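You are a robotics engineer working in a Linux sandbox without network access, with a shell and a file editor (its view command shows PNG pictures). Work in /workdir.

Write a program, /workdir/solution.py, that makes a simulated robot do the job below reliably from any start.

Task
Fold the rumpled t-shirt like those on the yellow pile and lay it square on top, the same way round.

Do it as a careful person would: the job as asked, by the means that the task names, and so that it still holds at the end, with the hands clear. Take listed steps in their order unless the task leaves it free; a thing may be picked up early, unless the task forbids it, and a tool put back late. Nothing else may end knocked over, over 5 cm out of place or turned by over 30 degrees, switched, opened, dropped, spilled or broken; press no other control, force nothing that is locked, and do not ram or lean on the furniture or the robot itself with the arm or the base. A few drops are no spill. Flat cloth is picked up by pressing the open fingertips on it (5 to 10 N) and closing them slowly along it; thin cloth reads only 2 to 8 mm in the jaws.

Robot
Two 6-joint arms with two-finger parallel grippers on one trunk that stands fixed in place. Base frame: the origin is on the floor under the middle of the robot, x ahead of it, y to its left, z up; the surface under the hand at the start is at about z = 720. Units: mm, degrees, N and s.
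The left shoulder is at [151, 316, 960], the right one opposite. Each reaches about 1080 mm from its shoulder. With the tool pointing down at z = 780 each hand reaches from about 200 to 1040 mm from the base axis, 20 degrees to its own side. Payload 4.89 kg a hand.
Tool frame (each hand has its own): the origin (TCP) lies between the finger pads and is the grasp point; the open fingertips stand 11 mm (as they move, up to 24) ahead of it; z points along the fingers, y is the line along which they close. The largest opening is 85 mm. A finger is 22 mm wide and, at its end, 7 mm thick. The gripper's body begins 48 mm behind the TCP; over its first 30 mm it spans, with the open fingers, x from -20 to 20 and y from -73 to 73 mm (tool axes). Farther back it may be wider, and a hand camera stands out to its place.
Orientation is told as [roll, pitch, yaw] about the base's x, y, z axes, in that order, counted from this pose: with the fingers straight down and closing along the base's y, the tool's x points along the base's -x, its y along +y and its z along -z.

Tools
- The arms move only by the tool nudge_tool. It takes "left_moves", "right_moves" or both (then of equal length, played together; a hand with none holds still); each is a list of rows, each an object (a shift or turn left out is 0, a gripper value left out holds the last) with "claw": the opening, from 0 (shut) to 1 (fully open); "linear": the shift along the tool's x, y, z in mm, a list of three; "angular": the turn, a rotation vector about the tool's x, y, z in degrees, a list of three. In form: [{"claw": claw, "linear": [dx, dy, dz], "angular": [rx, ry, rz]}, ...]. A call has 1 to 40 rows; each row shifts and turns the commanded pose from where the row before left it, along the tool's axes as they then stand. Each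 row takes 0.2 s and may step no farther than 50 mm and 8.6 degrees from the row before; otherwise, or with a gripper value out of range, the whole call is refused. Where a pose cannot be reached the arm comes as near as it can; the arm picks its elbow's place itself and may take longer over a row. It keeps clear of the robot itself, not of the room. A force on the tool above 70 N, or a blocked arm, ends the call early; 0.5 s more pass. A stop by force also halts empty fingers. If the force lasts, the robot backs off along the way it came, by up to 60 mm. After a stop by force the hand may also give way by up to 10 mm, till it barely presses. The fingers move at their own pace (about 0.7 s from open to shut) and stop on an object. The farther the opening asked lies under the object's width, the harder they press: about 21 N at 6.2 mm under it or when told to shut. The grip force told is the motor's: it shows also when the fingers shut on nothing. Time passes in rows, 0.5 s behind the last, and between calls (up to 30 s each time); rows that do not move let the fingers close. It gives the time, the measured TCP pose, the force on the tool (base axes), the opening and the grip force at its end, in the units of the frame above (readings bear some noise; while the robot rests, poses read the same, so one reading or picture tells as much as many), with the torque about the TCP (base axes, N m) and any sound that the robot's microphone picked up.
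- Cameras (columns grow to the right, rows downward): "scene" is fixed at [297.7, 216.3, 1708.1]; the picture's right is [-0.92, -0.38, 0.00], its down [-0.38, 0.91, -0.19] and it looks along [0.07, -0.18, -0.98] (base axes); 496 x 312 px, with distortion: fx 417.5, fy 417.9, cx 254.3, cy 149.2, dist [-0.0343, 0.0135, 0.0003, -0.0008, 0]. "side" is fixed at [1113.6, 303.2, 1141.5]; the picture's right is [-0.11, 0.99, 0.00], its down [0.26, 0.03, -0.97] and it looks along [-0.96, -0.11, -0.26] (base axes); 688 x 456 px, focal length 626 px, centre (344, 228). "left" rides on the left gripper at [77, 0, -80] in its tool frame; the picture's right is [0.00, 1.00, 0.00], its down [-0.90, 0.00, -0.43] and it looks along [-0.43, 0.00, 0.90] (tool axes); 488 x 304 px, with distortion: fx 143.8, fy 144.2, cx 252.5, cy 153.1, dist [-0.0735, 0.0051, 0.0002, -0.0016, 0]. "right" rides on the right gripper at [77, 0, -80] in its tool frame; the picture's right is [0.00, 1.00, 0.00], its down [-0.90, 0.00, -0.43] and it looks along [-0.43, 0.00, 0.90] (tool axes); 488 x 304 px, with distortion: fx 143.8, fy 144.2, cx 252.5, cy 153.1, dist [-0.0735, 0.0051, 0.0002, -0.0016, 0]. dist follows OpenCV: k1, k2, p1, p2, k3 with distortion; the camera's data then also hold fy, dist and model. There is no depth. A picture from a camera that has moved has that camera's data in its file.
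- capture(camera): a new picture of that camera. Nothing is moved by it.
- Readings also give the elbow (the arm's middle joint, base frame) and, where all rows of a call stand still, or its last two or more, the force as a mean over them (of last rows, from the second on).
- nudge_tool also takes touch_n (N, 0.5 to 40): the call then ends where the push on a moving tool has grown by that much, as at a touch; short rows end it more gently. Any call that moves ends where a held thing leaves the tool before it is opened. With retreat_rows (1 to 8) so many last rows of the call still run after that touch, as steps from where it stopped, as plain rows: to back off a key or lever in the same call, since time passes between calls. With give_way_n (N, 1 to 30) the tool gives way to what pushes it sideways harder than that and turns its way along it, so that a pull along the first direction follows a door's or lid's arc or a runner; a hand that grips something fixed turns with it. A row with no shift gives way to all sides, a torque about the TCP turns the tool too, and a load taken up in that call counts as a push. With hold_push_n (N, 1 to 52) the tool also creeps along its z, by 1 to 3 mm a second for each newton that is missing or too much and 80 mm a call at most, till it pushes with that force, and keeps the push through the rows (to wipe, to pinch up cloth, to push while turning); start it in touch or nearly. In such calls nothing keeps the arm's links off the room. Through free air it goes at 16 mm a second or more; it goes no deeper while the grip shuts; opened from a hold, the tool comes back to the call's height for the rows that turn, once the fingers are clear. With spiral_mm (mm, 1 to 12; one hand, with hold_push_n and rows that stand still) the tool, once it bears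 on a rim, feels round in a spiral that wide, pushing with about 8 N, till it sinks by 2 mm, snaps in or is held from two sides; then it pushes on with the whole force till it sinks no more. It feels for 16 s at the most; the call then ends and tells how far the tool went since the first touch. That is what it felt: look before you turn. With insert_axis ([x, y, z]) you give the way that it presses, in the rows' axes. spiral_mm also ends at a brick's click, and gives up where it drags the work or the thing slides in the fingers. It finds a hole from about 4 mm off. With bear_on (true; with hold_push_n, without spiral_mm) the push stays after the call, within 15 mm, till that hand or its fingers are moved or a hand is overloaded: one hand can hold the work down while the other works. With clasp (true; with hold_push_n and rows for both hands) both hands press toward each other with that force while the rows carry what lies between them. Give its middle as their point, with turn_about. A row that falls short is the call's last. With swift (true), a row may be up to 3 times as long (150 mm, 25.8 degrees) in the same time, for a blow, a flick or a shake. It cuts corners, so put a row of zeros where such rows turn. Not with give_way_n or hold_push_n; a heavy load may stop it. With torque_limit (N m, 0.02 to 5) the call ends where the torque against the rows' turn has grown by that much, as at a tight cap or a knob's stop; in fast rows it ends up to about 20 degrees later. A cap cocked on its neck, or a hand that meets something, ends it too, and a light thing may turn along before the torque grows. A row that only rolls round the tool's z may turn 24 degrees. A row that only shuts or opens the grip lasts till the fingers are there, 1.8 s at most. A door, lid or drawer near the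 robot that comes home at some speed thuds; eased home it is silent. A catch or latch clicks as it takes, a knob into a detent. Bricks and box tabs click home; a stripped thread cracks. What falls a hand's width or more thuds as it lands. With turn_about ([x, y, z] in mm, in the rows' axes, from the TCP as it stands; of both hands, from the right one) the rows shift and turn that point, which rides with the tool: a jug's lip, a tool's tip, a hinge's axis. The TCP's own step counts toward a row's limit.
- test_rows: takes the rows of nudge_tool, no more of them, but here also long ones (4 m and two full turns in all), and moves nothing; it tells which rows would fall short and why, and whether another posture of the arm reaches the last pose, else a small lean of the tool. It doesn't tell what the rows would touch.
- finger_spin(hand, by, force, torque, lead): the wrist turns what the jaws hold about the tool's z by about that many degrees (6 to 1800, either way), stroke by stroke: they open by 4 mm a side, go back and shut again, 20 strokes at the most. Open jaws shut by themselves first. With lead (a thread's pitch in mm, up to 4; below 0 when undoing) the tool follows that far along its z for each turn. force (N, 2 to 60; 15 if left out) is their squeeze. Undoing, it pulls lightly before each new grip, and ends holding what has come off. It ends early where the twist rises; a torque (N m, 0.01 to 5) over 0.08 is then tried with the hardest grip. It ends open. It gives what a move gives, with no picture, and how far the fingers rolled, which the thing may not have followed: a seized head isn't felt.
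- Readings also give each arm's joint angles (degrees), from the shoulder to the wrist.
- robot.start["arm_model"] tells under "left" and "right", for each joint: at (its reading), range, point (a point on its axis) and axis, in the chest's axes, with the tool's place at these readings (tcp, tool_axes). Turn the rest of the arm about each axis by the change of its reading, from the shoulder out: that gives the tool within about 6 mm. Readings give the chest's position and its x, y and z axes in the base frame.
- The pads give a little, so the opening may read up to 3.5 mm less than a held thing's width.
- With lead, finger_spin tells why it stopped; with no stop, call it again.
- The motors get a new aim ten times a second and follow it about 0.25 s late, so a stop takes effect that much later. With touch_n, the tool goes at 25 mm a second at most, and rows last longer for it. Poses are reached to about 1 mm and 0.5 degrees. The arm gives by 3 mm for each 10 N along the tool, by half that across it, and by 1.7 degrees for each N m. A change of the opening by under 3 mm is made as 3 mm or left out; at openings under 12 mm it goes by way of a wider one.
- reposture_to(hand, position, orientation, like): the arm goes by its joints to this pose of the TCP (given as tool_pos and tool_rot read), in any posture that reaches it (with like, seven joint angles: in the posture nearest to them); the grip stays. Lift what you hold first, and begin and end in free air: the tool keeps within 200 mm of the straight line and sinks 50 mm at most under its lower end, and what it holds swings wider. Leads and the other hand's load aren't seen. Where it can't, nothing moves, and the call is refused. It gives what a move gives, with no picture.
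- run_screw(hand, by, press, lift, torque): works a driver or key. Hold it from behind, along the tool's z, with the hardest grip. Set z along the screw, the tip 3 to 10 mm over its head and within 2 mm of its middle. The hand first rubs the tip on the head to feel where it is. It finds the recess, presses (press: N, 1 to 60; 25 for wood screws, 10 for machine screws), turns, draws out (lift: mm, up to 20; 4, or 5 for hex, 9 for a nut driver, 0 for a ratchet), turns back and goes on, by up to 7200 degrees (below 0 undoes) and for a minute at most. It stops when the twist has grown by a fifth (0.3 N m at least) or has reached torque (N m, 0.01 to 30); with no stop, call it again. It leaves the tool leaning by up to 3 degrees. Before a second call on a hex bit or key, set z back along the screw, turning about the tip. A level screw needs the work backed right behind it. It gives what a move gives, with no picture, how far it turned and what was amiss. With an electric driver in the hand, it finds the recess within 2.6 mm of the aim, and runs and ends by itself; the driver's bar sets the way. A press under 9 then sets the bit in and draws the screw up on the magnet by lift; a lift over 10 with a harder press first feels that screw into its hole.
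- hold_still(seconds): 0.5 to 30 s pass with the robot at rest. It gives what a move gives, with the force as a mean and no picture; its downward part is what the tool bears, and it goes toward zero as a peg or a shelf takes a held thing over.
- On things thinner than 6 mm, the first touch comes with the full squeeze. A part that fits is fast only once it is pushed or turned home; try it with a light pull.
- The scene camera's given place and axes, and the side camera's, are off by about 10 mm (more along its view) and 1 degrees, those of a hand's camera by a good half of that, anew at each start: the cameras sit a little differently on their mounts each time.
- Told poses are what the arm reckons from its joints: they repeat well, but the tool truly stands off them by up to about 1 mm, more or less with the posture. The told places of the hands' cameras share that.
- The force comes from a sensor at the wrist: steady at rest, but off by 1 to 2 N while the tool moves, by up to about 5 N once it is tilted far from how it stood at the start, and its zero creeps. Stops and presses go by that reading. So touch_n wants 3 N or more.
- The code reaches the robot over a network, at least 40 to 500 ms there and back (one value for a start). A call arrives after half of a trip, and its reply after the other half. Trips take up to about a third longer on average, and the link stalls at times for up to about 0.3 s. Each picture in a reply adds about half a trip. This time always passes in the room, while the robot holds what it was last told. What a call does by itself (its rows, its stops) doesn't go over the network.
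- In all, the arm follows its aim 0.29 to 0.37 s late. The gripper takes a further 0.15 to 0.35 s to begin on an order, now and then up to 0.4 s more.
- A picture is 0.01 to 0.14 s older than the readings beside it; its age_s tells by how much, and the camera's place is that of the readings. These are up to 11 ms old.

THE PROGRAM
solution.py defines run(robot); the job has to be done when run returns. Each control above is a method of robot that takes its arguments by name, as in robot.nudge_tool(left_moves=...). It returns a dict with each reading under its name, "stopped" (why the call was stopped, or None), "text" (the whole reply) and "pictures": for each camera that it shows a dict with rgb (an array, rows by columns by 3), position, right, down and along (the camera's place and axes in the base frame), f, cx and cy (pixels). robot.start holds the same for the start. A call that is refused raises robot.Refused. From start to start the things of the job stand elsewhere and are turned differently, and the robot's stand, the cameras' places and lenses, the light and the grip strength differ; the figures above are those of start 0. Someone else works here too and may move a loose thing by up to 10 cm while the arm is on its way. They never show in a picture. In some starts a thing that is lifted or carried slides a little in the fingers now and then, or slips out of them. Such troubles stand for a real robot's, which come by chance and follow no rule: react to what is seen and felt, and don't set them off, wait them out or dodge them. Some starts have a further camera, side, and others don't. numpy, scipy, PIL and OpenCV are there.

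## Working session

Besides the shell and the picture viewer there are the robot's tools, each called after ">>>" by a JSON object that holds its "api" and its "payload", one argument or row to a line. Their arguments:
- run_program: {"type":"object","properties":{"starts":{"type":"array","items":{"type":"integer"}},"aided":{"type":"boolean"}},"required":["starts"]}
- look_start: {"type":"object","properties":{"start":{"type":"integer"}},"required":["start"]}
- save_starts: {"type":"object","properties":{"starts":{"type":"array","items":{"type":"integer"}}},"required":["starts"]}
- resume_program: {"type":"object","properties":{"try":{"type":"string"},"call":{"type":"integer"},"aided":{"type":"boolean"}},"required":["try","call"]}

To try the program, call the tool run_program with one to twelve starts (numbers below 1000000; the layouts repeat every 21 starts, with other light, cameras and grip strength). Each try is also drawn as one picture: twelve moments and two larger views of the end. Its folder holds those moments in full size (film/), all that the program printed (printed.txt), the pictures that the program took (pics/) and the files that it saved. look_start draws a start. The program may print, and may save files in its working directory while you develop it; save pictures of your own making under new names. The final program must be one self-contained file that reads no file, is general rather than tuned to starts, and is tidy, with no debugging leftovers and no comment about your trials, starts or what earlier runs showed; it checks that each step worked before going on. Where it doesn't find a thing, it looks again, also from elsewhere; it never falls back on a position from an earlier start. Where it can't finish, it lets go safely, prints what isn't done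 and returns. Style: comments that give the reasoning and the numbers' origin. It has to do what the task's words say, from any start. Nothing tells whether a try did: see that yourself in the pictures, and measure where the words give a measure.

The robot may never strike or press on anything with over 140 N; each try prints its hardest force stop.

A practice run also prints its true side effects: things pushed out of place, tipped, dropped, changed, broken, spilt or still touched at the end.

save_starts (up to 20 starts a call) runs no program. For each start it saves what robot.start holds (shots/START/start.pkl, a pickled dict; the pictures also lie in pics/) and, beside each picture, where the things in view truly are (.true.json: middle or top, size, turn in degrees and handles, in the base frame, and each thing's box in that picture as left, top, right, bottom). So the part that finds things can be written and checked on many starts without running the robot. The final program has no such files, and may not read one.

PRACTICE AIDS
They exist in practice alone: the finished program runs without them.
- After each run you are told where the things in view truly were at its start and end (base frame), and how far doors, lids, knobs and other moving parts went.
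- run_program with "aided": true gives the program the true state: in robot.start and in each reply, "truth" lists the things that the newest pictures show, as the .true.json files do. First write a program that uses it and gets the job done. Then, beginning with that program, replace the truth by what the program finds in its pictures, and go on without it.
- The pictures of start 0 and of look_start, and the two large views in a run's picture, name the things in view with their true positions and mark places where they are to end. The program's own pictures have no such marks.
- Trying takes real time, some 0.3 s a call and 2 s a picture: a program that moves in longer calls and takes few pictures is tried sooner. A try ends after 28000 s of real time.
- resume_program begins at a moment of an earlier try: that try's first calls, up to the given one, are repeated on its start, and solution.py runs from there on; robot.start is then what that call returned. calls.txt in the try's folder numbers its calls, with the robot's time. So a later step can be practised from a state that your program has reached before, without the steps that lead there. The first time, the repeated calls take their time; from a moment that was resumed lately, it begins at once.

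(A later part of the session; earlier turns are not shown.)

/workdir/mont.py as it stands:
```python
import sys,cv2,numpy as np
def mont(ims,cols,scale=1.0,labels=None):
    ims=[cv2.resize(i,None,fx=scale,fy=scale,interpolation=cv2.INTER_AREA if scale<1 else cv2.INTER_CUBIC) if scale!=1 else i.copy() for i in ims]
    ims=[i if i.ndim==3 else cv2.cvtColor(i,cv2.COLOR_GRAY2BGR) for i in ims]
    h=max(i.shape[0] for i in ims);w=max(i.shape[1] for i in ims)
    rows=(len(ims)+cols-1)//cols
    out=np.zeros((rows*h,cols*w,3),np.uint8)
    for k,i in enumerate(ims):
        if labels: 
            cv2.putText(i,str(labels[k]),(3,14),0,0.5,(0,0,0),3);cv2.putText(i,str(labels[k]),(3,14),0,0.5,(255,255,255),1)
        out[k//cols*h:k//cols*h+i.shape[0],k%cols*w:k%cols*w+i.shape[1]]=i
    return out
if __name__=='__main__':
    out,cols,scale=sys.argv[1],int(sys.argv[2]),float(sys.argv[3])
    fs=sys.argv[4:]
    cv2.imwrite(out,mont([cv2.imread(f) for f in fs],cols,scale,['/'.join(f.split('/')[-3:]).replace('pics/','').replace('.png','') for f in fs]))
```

```bash
cd /workdir && ls && ls src dev runs | head -100 && cat src/a_head.py src/b_arm.py
```

```text
dev
lib0.py
log.txt
mont.py
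pics
runs
shots
show.py
solution.py
src
start0
t_cal.py
tmp
dev:
core0.py
core1.py
e1.py
e2.py
e3.py

runs:
002_start1
004_start0
005_start0
005_start1
005_start2
006_start0
006_start1
006_start10
006_start13
006_start14
006_start19
006_start2
006_start3
006_start5
006_start6
006_start7
006_start9
007_start0
007_start1
007_start13
007_start14
007_start19
007_start2
007_start3
007_start4
007_start5
007_start7
007_start8
007_start9

src:
a_head.py
b_arm.py
c_eye.py
"""Fold a rumpled t-shirt like those on the pile and lay it square on top.

Lengths are in mm and angles in degrees, in the robot's base frame.
"""
import itertools
from collections import namedtuple

import cv2
import numpy as np
from scipy import ndimage
from scipy.optimize import least_squares
from scipy.spatial.transform import Rotation

HANDS = ("left", "right")
SIDE = {"left": 1, "right": -1}
OTHER = {"left": "right", "right": "left"}
TABLE_Z = 720.0            # given; every pinch feels for the true height itself
CLOTH_Z = TABLE_Z + 2      # the outline of two flat layers

# The shirt lying flat, as measured in top views. They serve to recognise it;
# the folds themselves are laid out from what is measured of it and of the pile.
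BODY_WIDTH = 345
BODY_LENGTH = 480
SLEEVE_SPAN = 515
DIAGONAL = 575             # from a hem corner to the opposite sleeve's tip


class Setback(Exception):
    """A step did not work; the shirt has to be put down and looked at anew."""


# ---------------------------------------------------------------- geometry

def vec(*values):
    return np.array(values, float)


def unit(v):
    return v / np.linalg.norm(v)


def bearing(v):
    return float(np.degrees(np.arctan2(v[1], v[0])))


def toward(angle):
    return vec(np.cos(np.radians(angle)), np.sin(np.radians(angle)))


def leftward(v):
    return vec(-v[1], v[0])


def wrap(angle):
    return (angle + 180) % 360 - 180


def at_height(xy, z):
    return vec(xy[0], xy[1], z)


class Frame:
    """Axes on the table: u runs towards a shirt's collar, v to the left of u."""

    def __init__(self, origin, angle):
        self.origin, self.angle = np.array(origin, float), angle
        self.u = toward(angle)
        self.v = leftward(self.u)

    def point(self, u, v):
        return self.origin + u * self.u + v * self.v

    def local(self, points):
        return (points - self.origin) @ np.array([self.u, self.v]).T


# ---------------------------------------------------------------- the arms

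FINGER_TIP = 24            # shut fingertips stand this far ahead of the TCP
TOOL_DOWN = np.diag([-1.0, 1.0, -1.0])

# A hand's waypoint: where the fingertips are, the yaw (0: closing along y, camera
# towards the robot), the lean as a rotation vector about level axes, the opening
# (None keeps it) and the least number of rows to get there.
Way = namedtuple("Way", "tip yaw lean claw rows", defaults=((0.0, 0.0), None, 1))


def lean_to(direction, angle):
    """The lean that swings the fingertips towards a level direction."""
    return -leftward(direction) * angle


def cross(a, b):
    return vec(a[1] * b[2] - a[2] * b[1], a[2] * b[0] - a[0] * b[2], a[0] * b[1] - a[1] * b[0])


def segment_gaps(a, b):
    """Least distances between all segments of a and all of b (each n x 2 x 3)."""
    p, d1 = a[:, None, 0], (a[:, 1] - a[:, 0])[:, None]
    q, d2 = b[None, :, 0], (b[:, 1] - b[:, 0])[None]
    r = p - q
    aa, ee, bb = (d1 * d1).sum(-1), (d2 * d2).sum(-1), (d1 * d2).sum(-1)
    cc, ff = (d1 * r).sum(-1), (d2 * r).sum(-1)
    s = np.clip((bb * ff - cc * ee) / np.maximum(aa * ee - bb * bb, 1e-6), 0, 1)
    t = np.clip((bb * s + ff) / ee, 0, 1)
    s = np.clip((bb * t - cc) / aa, 0, 1)
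    return np.linalg.norm(r + s[..., None] * d1 - t[..., None] * d2, axis=-1)


class Arm:
    """Closed-form posture of one arm (elbow up), to choose grips that both arms can make."""

    # Link lengths, from the joint points in robot.start["arm_model"].
    UPPER, FORE, OFFSET, WRIST, HAND = 425.0, 392.0, 134.0, 100.0, 242.0 + FINGER_TIP
    # Radii of the links listed in links(), judged from pictures of the arms.
    RADII = vec(62, 58, 46, 44, 44, 42, 22, 26)

    def __init__(self, start, hand):
        self.side = SIDE[hand]
        self.base = vec(*start["arm_model"][hand]["point"][0]) + start["chest position"]

    def heading(self, point):
        """Direction of the arm's plane when its last wrist joint is over this point."""
        d = point[:2] - self.base[:2]
        return bearing(d) + self.side * np.degrees(np.arcsin(min(1, self.OFFSET / np.linalg.norm(d))))

    def wrist(self, tip, axis):
        """The last wrist joint, the one before it, and the normal of the arm's plane."""
        outer = tip - self.HAND * axis
        normal = at_height(-self.side * leftward(toward(self.heading(outer))), 0)
        return outer, outer - self.WRIST * self.side * unit(cross(normal, axis)), normal

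    def slack(self, tip, axis):
        """How far the arm is from being fully stretched."""
        _, inner, normal = self.wrist(tip, axis)
        return self.UPPER + self.FORE - np.linalg.norm(inner - self.OFFSET * normal - self.base)

    def orientation(self, way):
        """The tool's axes at a waypoint; beyond the upright reach it leans outward."""
        axes = (Rotation.from_rotvec(at_height(way.lean, 0), degrees=True)
                * Rotation.from_euler("z", way.yaw, degrees=True)).as_matrix() @ TOOL_DOWN
        outward = unit(way.tip[:2] - self.base[:2])
        # A nearly straight elbow is slow, so leave more slack up in the air.
        wanted = np.interp(way.tip[2], [800, 900], [6, 22])
        leant = axes
        for angle in range(2, 72, 2):
            if self.slack(way.tip, leant[:, 2]) >= wanted:
                break
            leant = Rotation.from_rotvec(at_height(lean_to(outward, angle), 0), degrees=True).as_matrix() @ axes
        return leant

    def links(self, way):
        """The links as segments, and the least margin to any limit of this arm."""
        axes = self.orientation(way)
        x, y, z = axes.T
        outer, inner, normal = self.wrist(way.tip, z)
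        end = inner - self.OFFSET * normal
        chord = end - self.base
        length = np.linalg.norm(chord)
        along = (length ** 2 + self.UPPER ** 2 - self.FORE ** 2) / (2 * length)
        rise = np.sqrt(max(self.UPPER ** 2 - along ** 2, 0))
        elbow = self.base + unit(chord) * along + self.side * cross(normal, unit(chord)) * rise
        shift = self.OFFSET * normal
        tcp = way.tip - FINGER_TIP * z
        segments = np.array([
            (self.base, self.base + shift), (self.base + shift, elbow + shift), (elbow, end),
            (end, inner), (inner, outer), (outer, tcp - 75 * z),
            (tcp - 45 * z - 45 * y, tcp - 45 * z + 45 * y), (tcp - 110 * z, tcp - 85 * z + 80 * x)])
        # The last joint ends at 175 degrees either way; the yaw tells which turn it is on.
        reference = unit(outer - inner)
        spin = np.degrees(np.arctan2(cross(-x, reference) @ z, -x @ reference))
        upright = way.yaw - self.heading(outer)
        spin = upright + wrap(spin - upright)
        # The robot refuses poses with the wrist under about 197 mm from the shoulder.
        margin = min(3 * (170 - abs(spin)), np.linalg.norm(inner - self.base) - 200,
                     10 * self.slack(way.tip, z))
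        return segments, margin


def blend(a, b, t):
    return Way(a.tip + (b.tip - a.tip) * t, a.yaw + (b.yaw - a.yaw) * t,
               vec(*a.lean) + (vec(*b.lean) - a.lean) * t, b.claw)


class Hands:
    """Moves both hands along waypoints and keeps the newest readings."""

    def __init__(self, robot):
        self.robot, self.state = robot, robot.start
        self.arms = {h: Arm(robot.start, h) for h in HANDS}
        self.held = set()
        self.at = {}
        for h in HANDS:
            self.adopt(h, self.arms[h].heading(self.tip(h)))

    def axes(self, h):
        return Rotation.from_euler("xyz", self.state[h + "_tool_rot"], degrees=True).as_matrix() @ TOOL_DOWN

    def tip(self, h):
        return self.state[h + "_tool_pos"] + FINGER_TIP * self.axes(h)[:, 2]

    def adopt(self, h, near_yaw):
        """Take the measured pose as the hand's waypoint, as after a stop."""
        axes = self.axes(h)
        normal = cross(vec(0, 0, -1), axes[:, 2])
        lean = normal / max(np.linalg.norm(normal), 1e-9) * np.degrees(np.arccos(np.clip(-axes[2, 2], -1, 1)))
        upright = Rotation.from_rotvec(-lean, degrees=True).as_matrix() @ axes
        self.at[h] = Way(self.tip(h), near_yaw + wrap(bearing(-upright[:, 0]) - near_yaw), lean[:2])

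    def margin(self, tracks, spacing=120):
        """Least margin to joint limits and between the arms; a hand with no track stays."""
        count = max(map(len, tracks.values()))
        full = {h: list(tracks.get(h, [self.at[h]])) for h in HANDS}
        for track in full.values():
            track += track[-1:] * (count - len(track))
        least = np.inf
        for i in range(count):
            legs = {h: (full[h][max(i - 1, 0)], full[h][i]) for h in HANDS}
            steps = 1 + int(max(max(np.linalg.norm(b.tip - a.tip), 2 * abs(b.yaw - a.yaw))
                                for a, b in legs.values()) / spacing)
            for step in range(1, steps + 1):
                (one, m1), (two, m2) = (self.arms[h].links(blend(*legs[h], step / steps)) for h in HANDS)
                gaps = segment_gaps(one, two) - Arm.RADII[:, None] - Arm.RADII[None]
                least = min(least, m1, m2, gaps.min())
        return least

    def rows(self, tracks, step):
        """Cut waypoints into rows; the hands reach their waypoints together."""
        rows = {h: [] for h in tracks}
        now = {h: (self.at[h]._replace(tip=self.tip(h)), self.axes(h)) for h in tracks}
        for i in range(max(map(len, tracks.values()))):
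            goals = {h: track[min(i, len(track) - 1)] for h, track in tracks.items()}
            count = 1
            for h, goal in goals.items():
                way, axes = now[h]
                turn = Rotation.from_matrix(axes.T @ self.arms[h].orientation(goal)).magnitude()
                count = max(count, goal.rows, np.ceil(np.linalg.norm(goal.tip - way.tip) / step),
                            np.ceil(max(np.degrees(turn), abs(goal.yaw - way.yaw)) / 8))
            for h, goal in goals.items():
                way, axes = now[h]
                for j in range(1, int(count) + 1):
                    aim = self.arms[h].orientation(blend(way, goal, j / count))
                    turn = Rotation.from_matrix(axes.T @ aim).as_rotvec(degrees=True)
                    turn *= min(1, 8.5 / max(np.linalg.norm(turn), 1e-9))
                    turned = axes @ Rotation.from_rotvec(turn, degrees=True).as_matrix()
                    shift = (goal.tip - way.tip) / count - FINGER_TIP * (turned[:, 2] - axes[:, 2])
                    row = {"linear": (axes.T @ shift).tolist(), "angular": turn.tolist()}
                    if goal.claw is not None:
                        row["claw"] = float(goal.claw)
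                    rows[h].append(row)
                    axes = turned
                now[h] = goal, axes
        return rows

    def send(self, rows, **options):
        self.state = self.robot.nudge_tool(**{h + "_moves": r for h, r in rows.items()}, **options)
        return self.state["stopped"] or ("out of reach" if "out of reach" in self.state["text"] else None)

    def move(self, tracks, step=45, **options):
        """Play the tracks. Any stop but an asked-for touch, or an emptied hand, is a setback."""
        rows = self.rows(tracks, step)
        before = {h: self.at[h].yaw for h in tracks}
        total, trouble = len(next(iter(rows.values()))), None
        for first in range(0, total, 40):
            trouble = self.send({h: r[first:first + 40] for h, r in rows.items()}, **options)
            if trouble:
                break
        for h, track in tracks.items():
            if trouble:
                self.adopt(h, self.arms[h].heading(self.tip(h)) if abs(track[-1].yaw - before[h]) > 90 else before[h])
            else:
                self.at[h] = track[-1]._replace(claw=None, rows=1)
        if trouble and not ("touch_n" in options and "as much as was asked" in trouble):
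            raise Setback(trouble)
        if not all(map(self.has_cloth, self.held)):
            raise Setback("the cloth has left a hand")
        return bool(trouble)

    def has_cloth(self, h):
        # One layer reads 0.8 mm, empty jaws 0.
        return self.state[h + "_opening"] > 0.5

    def shifted(self, h, xy=(0, 0), z=0, **changes):
        return self.at[h]._replace(tip=self.at[h].tip + at_height(xy, z), **changes)

    def parked(self, h):
        """High on the hand's own side, out of the other arm's way and view."""
        return Way(vec(380, 440 * SIDE[h], 1060), 0.0, claw=1.0)

    def travel(self, goals):
        """Take empty hands to their goals, by a way on which the arms clear each other."""
        moving = list(goals)
        raised = {h: self.shifted(h, z=max(0, min(900, goals[h].tip[2]) - self.at[h].tip[2])) for h in moving}
        routes = [{h: [goals[h]] for h in moving}]
        for first in moving if len(moving) == 2 else []:
            second = OTHER[first]
            routes.append({first: [goals[first]] * 2, second: [raised[second], goals[second]]})
            routes.append({first: [raised[first], goals[first], goals[first]],
                           second: [self.parked(second), self.parked(second), goals[second]]})
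        routes.append({h: [self.parked(h), goals[h]] for h in moving})
        best, best_margin = None, -np.inf
        ends = min(self.margin({h: [goals[h]] for h in moving}), self.margin({h: [raised[h]] for h in moving}))
        for route in routes:
            margin = self.margin({h: [raised[h]] + route[h] for h in moving}, spacing=60)
            if margin > best_margin:
                best, best_margin = route, margin
            if margin >= min(30, ends - 2):
                break
        rise = any(raised[h].tip[2] > self.at[h].tip[2] + 20 for h in moving)
        self.move({h: [raised[h]] * rise + best[h] for h in moving})

    def pinch(self, spots, width):
        """Press the part-open fingertips on the cloth at each hand's waypoint and shut them."""
        claw = width / 85
        self.travel({h: way._replace(tip=way.tip + vec(0, 0, 100), claw=claw) for h, way in spots.items()})
        self.move({h: [way] for h, way in spots.items()})
        # 7 N is the middle of the push that the task names for flat cloth.
        closing = [{}] * 2 + [{"claw": float(c)} for c in np.linspace(claw, 0, 7)[1:]]
        trouble = self.send({h: closing for h in spots}, hold_push_n=7)
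        for h in spots:
            self.at[h] = self.at[h]._replace(tip=self.tip(h))
        self.held |= set(spots)
        if trouble or not all(map(self.has_cloth, spots)):
            raise Setback(trouble or "the pinch took no cloth")

    def release(self, hands, onward=(0, 0), width=24, rise=70):
        """Open and leave. Going onward, the trailing finger brushes the pinched edge flat."""
        self.held -= set(hands)
        self.move({h: [self.shifted(h, claw=width / 85, rows=4), self.shifted(h, onward, rows=3 * any(onward)),
                       self.shifted(h, onward, rise)] for h in hands})

    def capture(self, camera):
        return self.robot.capture(camera=camera)["pictures"][camera]
```

```bash
cd /workdir && cat src/c_eye.py && cat t_cal.py
```

```text
# ---------------------------------------------------------------- pictures

CELL = 2.0                 # of the top view; a hand camera resolves about 3 mm at the table
GRID = np.stack(np.meshgrid(np.arange(100, 1400, CELL), np.arange(-900, 900, CELL), indexing="ij"), -1)


def project(view, points):
    """Pixel places of base-frame points, with the lens's distortion."""
    c = (points - view["position"]) @ np.array([view["right"], view["down"], view["along"]]).T
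    depth = np.maximum(c[..., 2], 1e-3)
    x, y = c[..., 0] / depth, c[..., 1] / depth
    k1, k2, p1, p2, k3 = view.get("dist", np.zeros(5))
    r2 = np.minimum(x * x + y * y, 100)
    radial = 1 + r2 * (k1 + r2 * (k2 + r2 * k3))
    column = view["f"] * (x * radial + 2 * p1 * x * y + p2 * (r2 + 2 * x * x)) + view["cx"]
    row = view.get("fy", view["f"]) * (y * radial + p1 * (r2 + 2 * y * y) + 2 * p2 * x * y) + view["cy"]
    return np.where((r2 < 9)[..., None], np.stack([column, row], -1), -1000.0)


def on_plane(xy, z):
    return np.concatenate([xy, np.full(xy.shape[:-1] + (1,), z)], -1)


def sample(view, pixels):
    return cv2.remap(view["rgb"], pixels.astype(np.float32), None, cv2.INTER_CUBIC).astype(np.float32)


def top_view(view, z, places=GRID):
    """The picture as it falls on the level plane at height z."""
    return sample(view, project(view, on_plane(places, z)))


def remounted(view, error):
    """The view with its camera turned and shifted on the mount (camera axes)."""
    axes = np.array([view["right"], view["down"], view["along"]])
    right, down, along = Rotation.from_rotvec(error[:3], degrees=True).as_matrix().T @ axes
    return dict(view, right=right, down=down, along=along, position=view["position"] + error[3:] @ axes)


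# Ratios of the colour channels hold in light and shade. The cloth has red 1.2 to
# 1.5 times green and blue under half of green; the table has red under 0.9 of green.

def is_cloth(rgb):
    r, g, b = np.moveaxis(rgb + 1, -1, 0)
    return (r > 1.06 * g) & (g > 0.56 * r) & (b < 0.64 * g) & (r > 30)


def is_table(rgb):
    r, g, b = np.moveaxis(rgb + 1, -1, 0)
    return (g > 1.06 * r) & (g > 0.93 * b) & (g > 30)


def ink(rgb):
    """0 on plain cloth, about 1 on the dark print, which is as blue as it is green."""
    return np.clip(((rgb[..., 2] + 5) / (rgb[..., 1] + 5) - 0.5) / 0.4, 0, 1)


def patches(mask, least_area):
    """The mask's separate patches with their holes filled, largest first."""
    count, labels, stats, _ = cv2.connectedComponentsWithStats(mask.astype(np.uint8), connectivity=4)
    order = sorted(range(1, count), key=lambda i: -stats[i, 4])
    found = []
    for i in order:
        if stats[i, 4] * CELL ** 2 >= least_area:
            filled = np.zeros(mask.shape, np.uint8)
            contours, _ = cv2.findContours((labels == i).astype(np.uint8), cv2.RETR_EXTERNAL, cv2.CHAIN_APPROX_NONE)
            found.append(cv2.drawContours(filled, contours, -1, 1, -1) > 0)
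    return found


def opened(mask, size):
    kernel = cv2.getStructuringElement(cv2.MORPH_ELLIPSE, (size, size))
    return cv2.morphologyEx(mask.astype(np.uint8), cv2.MORPH_OPEN, kernel) > 0


def polygon_mask(corners):
    """The cells inside the convex hull of some points."""
    cells = np.round((corners - GRID[0, 0]) / CELL)[:, ::-1].astype(np.int32)
    return cv2.fillConvexPoly(np.zeros(GRID.shape[:2], np.uint8), cv2.convexHull(cells), 1) > 0


class Table:
    """The green top as a rectangle: its turn, and its four edges in its own axes."""

    def __init__(self, views):
        votes = sum(opened(is_table(top_view(v, TABLE_Z)), 5).astype(int) for v in views)
        tops = patches(votes > 0, 200 * 200)
        if not tops:
            raise Setback("no table in sight")
        points = GRID[tops[0]][::7]
        turn = cv2.minAreaRect(points.astype(np.float32))[2]
        self.angle = (turn + 45) % 90 - 45
        local = Frame((0, 0), self.angle).local(points)
        self.edges = np.concatenate([np.percentile(local, 0.3, 0), np.percentile(local, 99.7, 0)])

    def corners(self, inset=0):
        x0, y0, x1, y1 = self.edges + inset * vec(1, 1, -1, -1)
        frame = Frame((0, 0), self.angle)
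        return np.array([frame.point(x, y) for x, y in ((x0, y0), (x1, y0), (x1, y1), (x0, y1))])

    def inset_of(self, point):
        """How far a point lies inside the nearest edge."""
        local = Frame((0, 0), self.angle).local(point[:2])
        return min(*(local - self.edges[:2]), *(self.edges[2:] - local))

    def edge_points(self, angle, edges, which, along, outward=0.0):
        """Points on the edges; which is 0 to 3 for the least x and y, then the greatest."""
        across = edges[which] + np.where(which < 2, -1, 1) * outward
        x, y = np.where(which % 2 == 0, across, along), np.where(which % 2 == 0, along, across)
        frame = Frame((0, 0), angle)
        return on_plane(x[:, None] * frame.u + y[:, None] * frame.v, TABLE_Z)

    def find_edges(self, view, reach):
        """Where the green ends in a picture, looking up to reach pixels across each edge."""
        spans = [np.arange(self.edges[1 - k % 2] + 40, self.edges[3 - k % 2] - 40, 12) for k in range(4)]
        which, along = np.repeat(range(4), list(map(len, spans))), np.concatenate(spans)
        pixels = project(view, self.edge_points(self.angle, self.edges, which, along))
        tangent = project(view, self.edge_points(self.angle, self.edges, which, along + 1)) - pixels
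        outward = project(view, self.edge_points(self.angle, self.edges, which, along, 1)) - pixels
        normal = tangent[:, ::-1] * (1, -1) / np.maximum(np.linalg.norm(tangent, axis=1), 1e-9)[:, None]
        scale = (normal * outward).sum(1)
        normal *= np.sign(scale)[:, None]
        offsets = np.arange(-reach - 3, reach + 3.01, 0.25)
        lines = pixels[:, None] + normal[:, None] * offsets[:, None]
        height, width = view["rgb"].shape[:2]
        usable = (abs(scale) > 0.12) & ((lines > 2) & (lines < (width - 3, height - 3))).all((1, 2))
        colours = sample(view, lines)
        green = is_table(colours)
        found = []
        for i in np.flatnonzero(usable & green[:, :12].all(1) & ~green[:, -8:].any(1)):
            end = int(np.clip(np.argmin(green[i]), 12, len(offsets) - 13))
            inside, outside = colours[i, end - 12:end - 8].mean(0), colours[i, end + 8:end + 12].mean(0)
            change = outside - inside
            if is_cloth(outside) or np.linalg.norm(change) < 25:
                continue
            # The share of the way that still has the inner colour gives the edge within a pixel.
            share = np.clip((colours[i, end - 10:end + 11] - inside) @ change / (change @ change), 0, 1)
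            place = offsets[end + 10] + 0.125 - 0.25 * share.sum()
            found.append((which[i], along[i], *(pixels[i] + place * normal[i]), *normal[i]))
        return np.array(found).reshape(-1, 6)

    def calibrate(self, views):
        """Fit the edges and both hand cameras' mounting errors to views from several poses.

        The told places are off by some 5 mm and half a degree, which makes up to
        12 mm at the table: too much to pinch a hem by its last 10 mm.
        """
        x = np.concatenate([np.zeros(12), [self.angle], self.edges])
        spread = np.tile([0.6] * 3 + [6.0] * 3, 2)

        def mounts(x):
            return {"left": x[:6], "right": x[6:12]}

        def misses(x):
            parts = [x[:12] / spread, (x[13:] - self.edges) / 100]
            for (h, view), e in zip(views, seen):
                points = self.edge_points(x[12], x[13:], e[:, 0].astype(int), e[:, 1])
                # Neighbouring edge points share their errors, hence the light weight.
                parts.append(((project(remounted(view, mounts(x)[h]), points) - e[:, 2:4]) * e[:, 4:]).sum(1) / 0.8)
            return np.concatenate(parts)

        for reach in (9, 5, 2.5):
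            seen = [self.find_edges(remounted(view, mounts(x)[h]), reach) for h, view in views]
            x = least_squares(misses, x, loss=table_loss, x_scale=np.r_[spread, 0.5, [5] * 4], max_nfev=25).x
            self.angle, self.edges = x[12], x[13:]
        return mounts(x)


def table_loss(squares):
    """Cauchy loss for edge points, as fingers and arms hide edges; plain for the 16 priors."""
    loss = np.array([np.log1p(squares), 1 / (1 + squares), -1 / (1 + squares) ** 2])
    loss[:, :16] = [squares[:16], np.ones(16), np.zeros(16)]
    return loss


class Pile:
    """The top shirt of the pile: a frame at its middle, its size and its height."""

    def __init__(self, frame, length, width, top):
        self.frame, self.length, self.width, self.top = frame, length, width, top

    def corners(self, grown=0):
        return np.array([self.frame.point(a * (self.length / 2 + grown), b * (self.width / 2 + grown))
                         for a, b in ((1, 1), (1, -1), (-1, -1), (-1, 1))])

    def cover(self, view, grown=12):
        """The cells of the table that the pile hides in a view."""
        eye = view["position"]
        foot = self.corners(grown)
        top = eye[:2] + (foot - eye[:2]) * (eye[2] - CLOTH_Z) / (eye[2] - self.top)
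        return polygon_mask(np.concatenate([foot, top]))


def local_grid(frame, reach):
    steps = np.arange(-reach, reach + 1, CELL)
    u, v = np.meshgrid(steps, steps, indexing="ij")
    return u, v, frame.origin + u[..., None] * frame.u + v[..., None] * frame.v


def print_height(first, second, middle):
    """The height at which two views of a print agree best."""
    places = local_grid(Frame(middle, 0), 80)[2]
    heights = np.arange(TABLE_Z, TABLE_Z + 160, 2)
    scores = []
    for z in heights:
        # The places slide along the first view's rays, so that they stay on the print.
        eye = first["position"]
        shifted = eye[:2] + (places - eye[:2]) * (eye[2] - z) / (eye[2] - CLOTH_Z)
        a, b = (top_view(view, z, shifted)[..., 0].ravel() for view in (first, second))
        scores.append(np.corrcoef(a, b)[0, 1] if min(a.std(), b.std()) > 1 else 0)
    return heights[np.argmax(scores)], max(scores)


def measure_pile(view, near, top):
    """The pile in a view from above, or None if no printed rectangle lies there."""
    image = top_view(view, top - 8)      # its outline lies half a shirt's thickness lower
    found = [p for p in patches(opened(is_cloth(image), 3), 150 * 150)
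             if np.linalg.norm(GRID[p].mean(0) - near) < 160]
    if not found:
        return None
    points = GRID[found[0]]
    turn = cv2.minAreaRect(points.astype(np.float32))[2]
    frame = Frame(points.mean(0), turn)
    # The print tells the way round: heavy letters near the collar, wider and lighter waves below.
    u, v, places = local_grid(frame, 86)
    dark = ink(top_view(view, top, places))
    dark = np.maximum(dark - np.median(dark) - 0.1, 0)
    if dark.sum() * CELL ** 2 < 500:
        return None

    def letters_ahead(quarter):
        c, s = toward(90 * quarter)
        along, across = c * u + s * v, c * v - s * u
        return (dark[(abs(across) < 40) & (along > -20) & (along < 60)].mean()
                + dark[(abs(across) < 65) & (along < -35)].mean() - 2 * dark[(abs(across) > 50) & (along > -15)].mean())

    frame = Frame(frame.origin, wrap(turn + 90 * max(range(4), key=letters_ahead)))
    box = fit_box(points, frame)
    if not 0.85 < len(points) * CELL ** 2 / (box[1] * box[2]) < 1.1 or box[1] < box[2]:
        return None
    return Pile(*box, top)


def edge_profile(local, axis, sign, places, width=10):
    """How far a patch reaches along one axis, in bands across the other."""
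    reach = np.full(len(places), np.nan)
    for i, place in enumerate(places):
        band = local[abs(local[:, 1 - axis] - place) <= width / 2, axis] * sign
        if len(band):
            reach[i] = np.percentile(band, 100 * max(0, 1 - 0.25 * width / CELL / len(band))) + CELL / 2
    return sign * reach


def slope_of(places, values):
    """Median slope between points half the range apart: steady against a dent."""
    half = len(places) // 2
    return np.nanmedian((values[half:2 * half] - values[:half]) / (places[half:2 * half] - places[:half]))


def fit_box(points, frame):
    """Square a frame to a folded shirt's sides and foot; gives it with length and width."""
    for _ in range(2):
        local = frame.local(points)
        low, high = np.percentile(local, 1, 0), np.percentile(local, 99, 0)
        us, vs = (np.linspace(low[k] + 30, high[k] - 30, 16) for k in (0, 1))
        sides = [edge_profile(local, 1, s, us) for s in (-1, 1)]
        ends = [edge_profile(local, 0, s, vs) for s in (-1, 1)]
        slope = (slope_of(us, sides[0]) + slope_of(us, sides[1]) - slope_of(vs, ends[0])) / 3
        (v0, v1), (u0, u1) = np.nanmedian(sides, 1), np.nanmedian(ends, 1)
        frame = Frame(frame.point((u0 + u1) / 2, (v0 + v1) / 2), frame.angle + np.degrees(np.arctan(slope)))
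    return frame, u1 - u0, v1 - v0


class Outline:
    """The loose shirt as seen from above."""

    def __init__(self, mask, image):
        self.points = GRID[mask]
        self.area = len(self.points) * CELL ** 2
        self.middle = self.points.mean(0)
        self.hull = cv2.convexHull(self.points.astype(np.float32))[:, 0].astype(float)
        inner = cv2.erode(mask.astype(np.uint8), np.ones((9, 9), np.uint8)) > 0
        self.print = GRID[inner & (ink(image) > 0.4)]

    def inside(self, tip, radius=28):
        """The middle of the cloth round a point of the outline: a place to pinch."""
        return self.points[np.linalg.norm(self.points - tip, axis=1) < radius].mean(0)

    def farthest(self, direction):
        return self.hull[np.argmax(self.hull @ direction)]

    def ends(self):
        gaps = np.linalg.norm(self.hull[:, None] - self.hull, axis=2)
        return self.hull[list(np.unravel_index(gaps.argmax(), gaps.shape))]

    def sleeves(self):
        """Both sleeves' tips, if the shirt lies folded along its diagonal.

        The free sleeve then stands some 280 mm off the fold, a third of the way
        from the hem corner; the other sleeve is the fold's far end.
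        """
        a, b = self.ends()
        length = np.linalg.norm(b - a)
        along = unit(b - a)
        across = leftward(along) * np.sign((self.middle - a) @ leftward(along))
        depth = (self.points - a) @ across
        if length < DIAGONAL - 70 or not 200 < depth.max() < 350 or depth.min() < -70:
            return None
        if (self.points[depth > depth.max() - 40].mean(0) - a) @ along > length / 2:
            a, b, along = b, a, -along
        free = self.farthest(across - 0.6 * along)
        if not SLEEVE_SPAN - 110 < np.linalg.norm(free - b) < SLEEVE_SPAN + 40:
            return None
        return self.inside(free, 34), self.inside(b, 40)

    def hem(self):
        """A frame at the middle of the hem and the body's width, if the lower body lies open."""
        corners = cv2.approxPolyDP(self.hull.astype(np.float32), 8, True)[:, 0].astype(float)
        us, vs = np.arange(35, 200, 12.0), np.arange(-130, 131, 13.0)
        best, least = None, 9.0
        for a, b in itertools.combinations(corners, 2):
            if abs(np.linalg.norm(b - a) - BODY_WIDTH) > 45:
                continue
            inward = leftward(unit(b - a))
            frame = Frame((a + b) / 2, bearing(inward * np.sign((self.middle - a) @ inward)))
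            if frame.local(self.hull)[:, 0].min() < -35:
                continue
            for _ in range(3):
                local = frame.local(self.points)
                right, left = (edge_profile(local, 1, s, us) for s in (-1, 1))
                foot = edge_profile(local, 0, -1, vs)
                if np.isnan(np.r_[left, right, foot]).any():
                    break
                slope = (slope_of(us, left) + slope_of(us, right) - slope_of(vs, foot)) / 3
                frame = Frame(frame.point(np.median(foot), np.median(left + right) / 2 - slope * us.mean()),
                              frame.angle + np.degrees(np.arctan(slope)))
            else:
                width = np.median(left - right)
                miss = max(left.std(), right.std(), foot.std(), abs(width - BODY_WIDTH) / 4)
                if miss < least:
                    best, least = (frame, width), miss
        return best

import sys,glob,pickle,time,json
src=''.join(open('src/'+f).read() for f in('a_head.py','b_arm.py','c_eye.py')); exec(src)
from mont import mont
for run in sorted(glob.glob('runs/006_start*')):
    st=int(run.split('start')[1]); s0=pickle.load(open(f'shots/{st}/start.pkl','rb'))
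    L=[pickle.load(open(f,'rb')) for f in sorted(glob.glob(run+'/look_*')) if 'side' not in f]
    names=[f.split('_')[-1][:-4] for f in sorted(glob.glob(run+'/look_*')) if 'side' not in f]
    views=[(h,s0['pictures'][h]) for h in HANDS]+[(h,d['p']) for h,d in zip(names,L)][:4]
    t=time.time(); T=Table([v for _,v in views]); e0=T.edges.copy(); m=T.calibrate(views)
    out=f"{st} {time.time()-t:.1f}s {T.angle:.2f} {T.edges.round()} R {m['right'].round(1)}"
    for h,d in list(zip(names,L))[2:]:
        if h!='right': continue
        K=np.array(d['truth'][0]['own_corners'])[:,:2]
        for mm in (np.zeros(6),m[h]):
            v=remounted(d['p'],mm); im=top_view(v,CLOTH_Z)
            P=patches(opened(is_cloth(im),3)&polygon_mask(T.corners())&(GRID[...,1]>-175),100*100)
            o=Outline(P[0],im); hm=o.hem(); sl=o.sleeves()
            if hm and not sl: out+=f" hem{(hm[0].origin-K[:2].mean(0)).round()}"
            if sl and mm.any(): out+=f" sl{[int(np.linalg.norm(K[2:]-q,axis=1).min()) for q in sl]}{'!' if hm else ''}"
    print(out)
```

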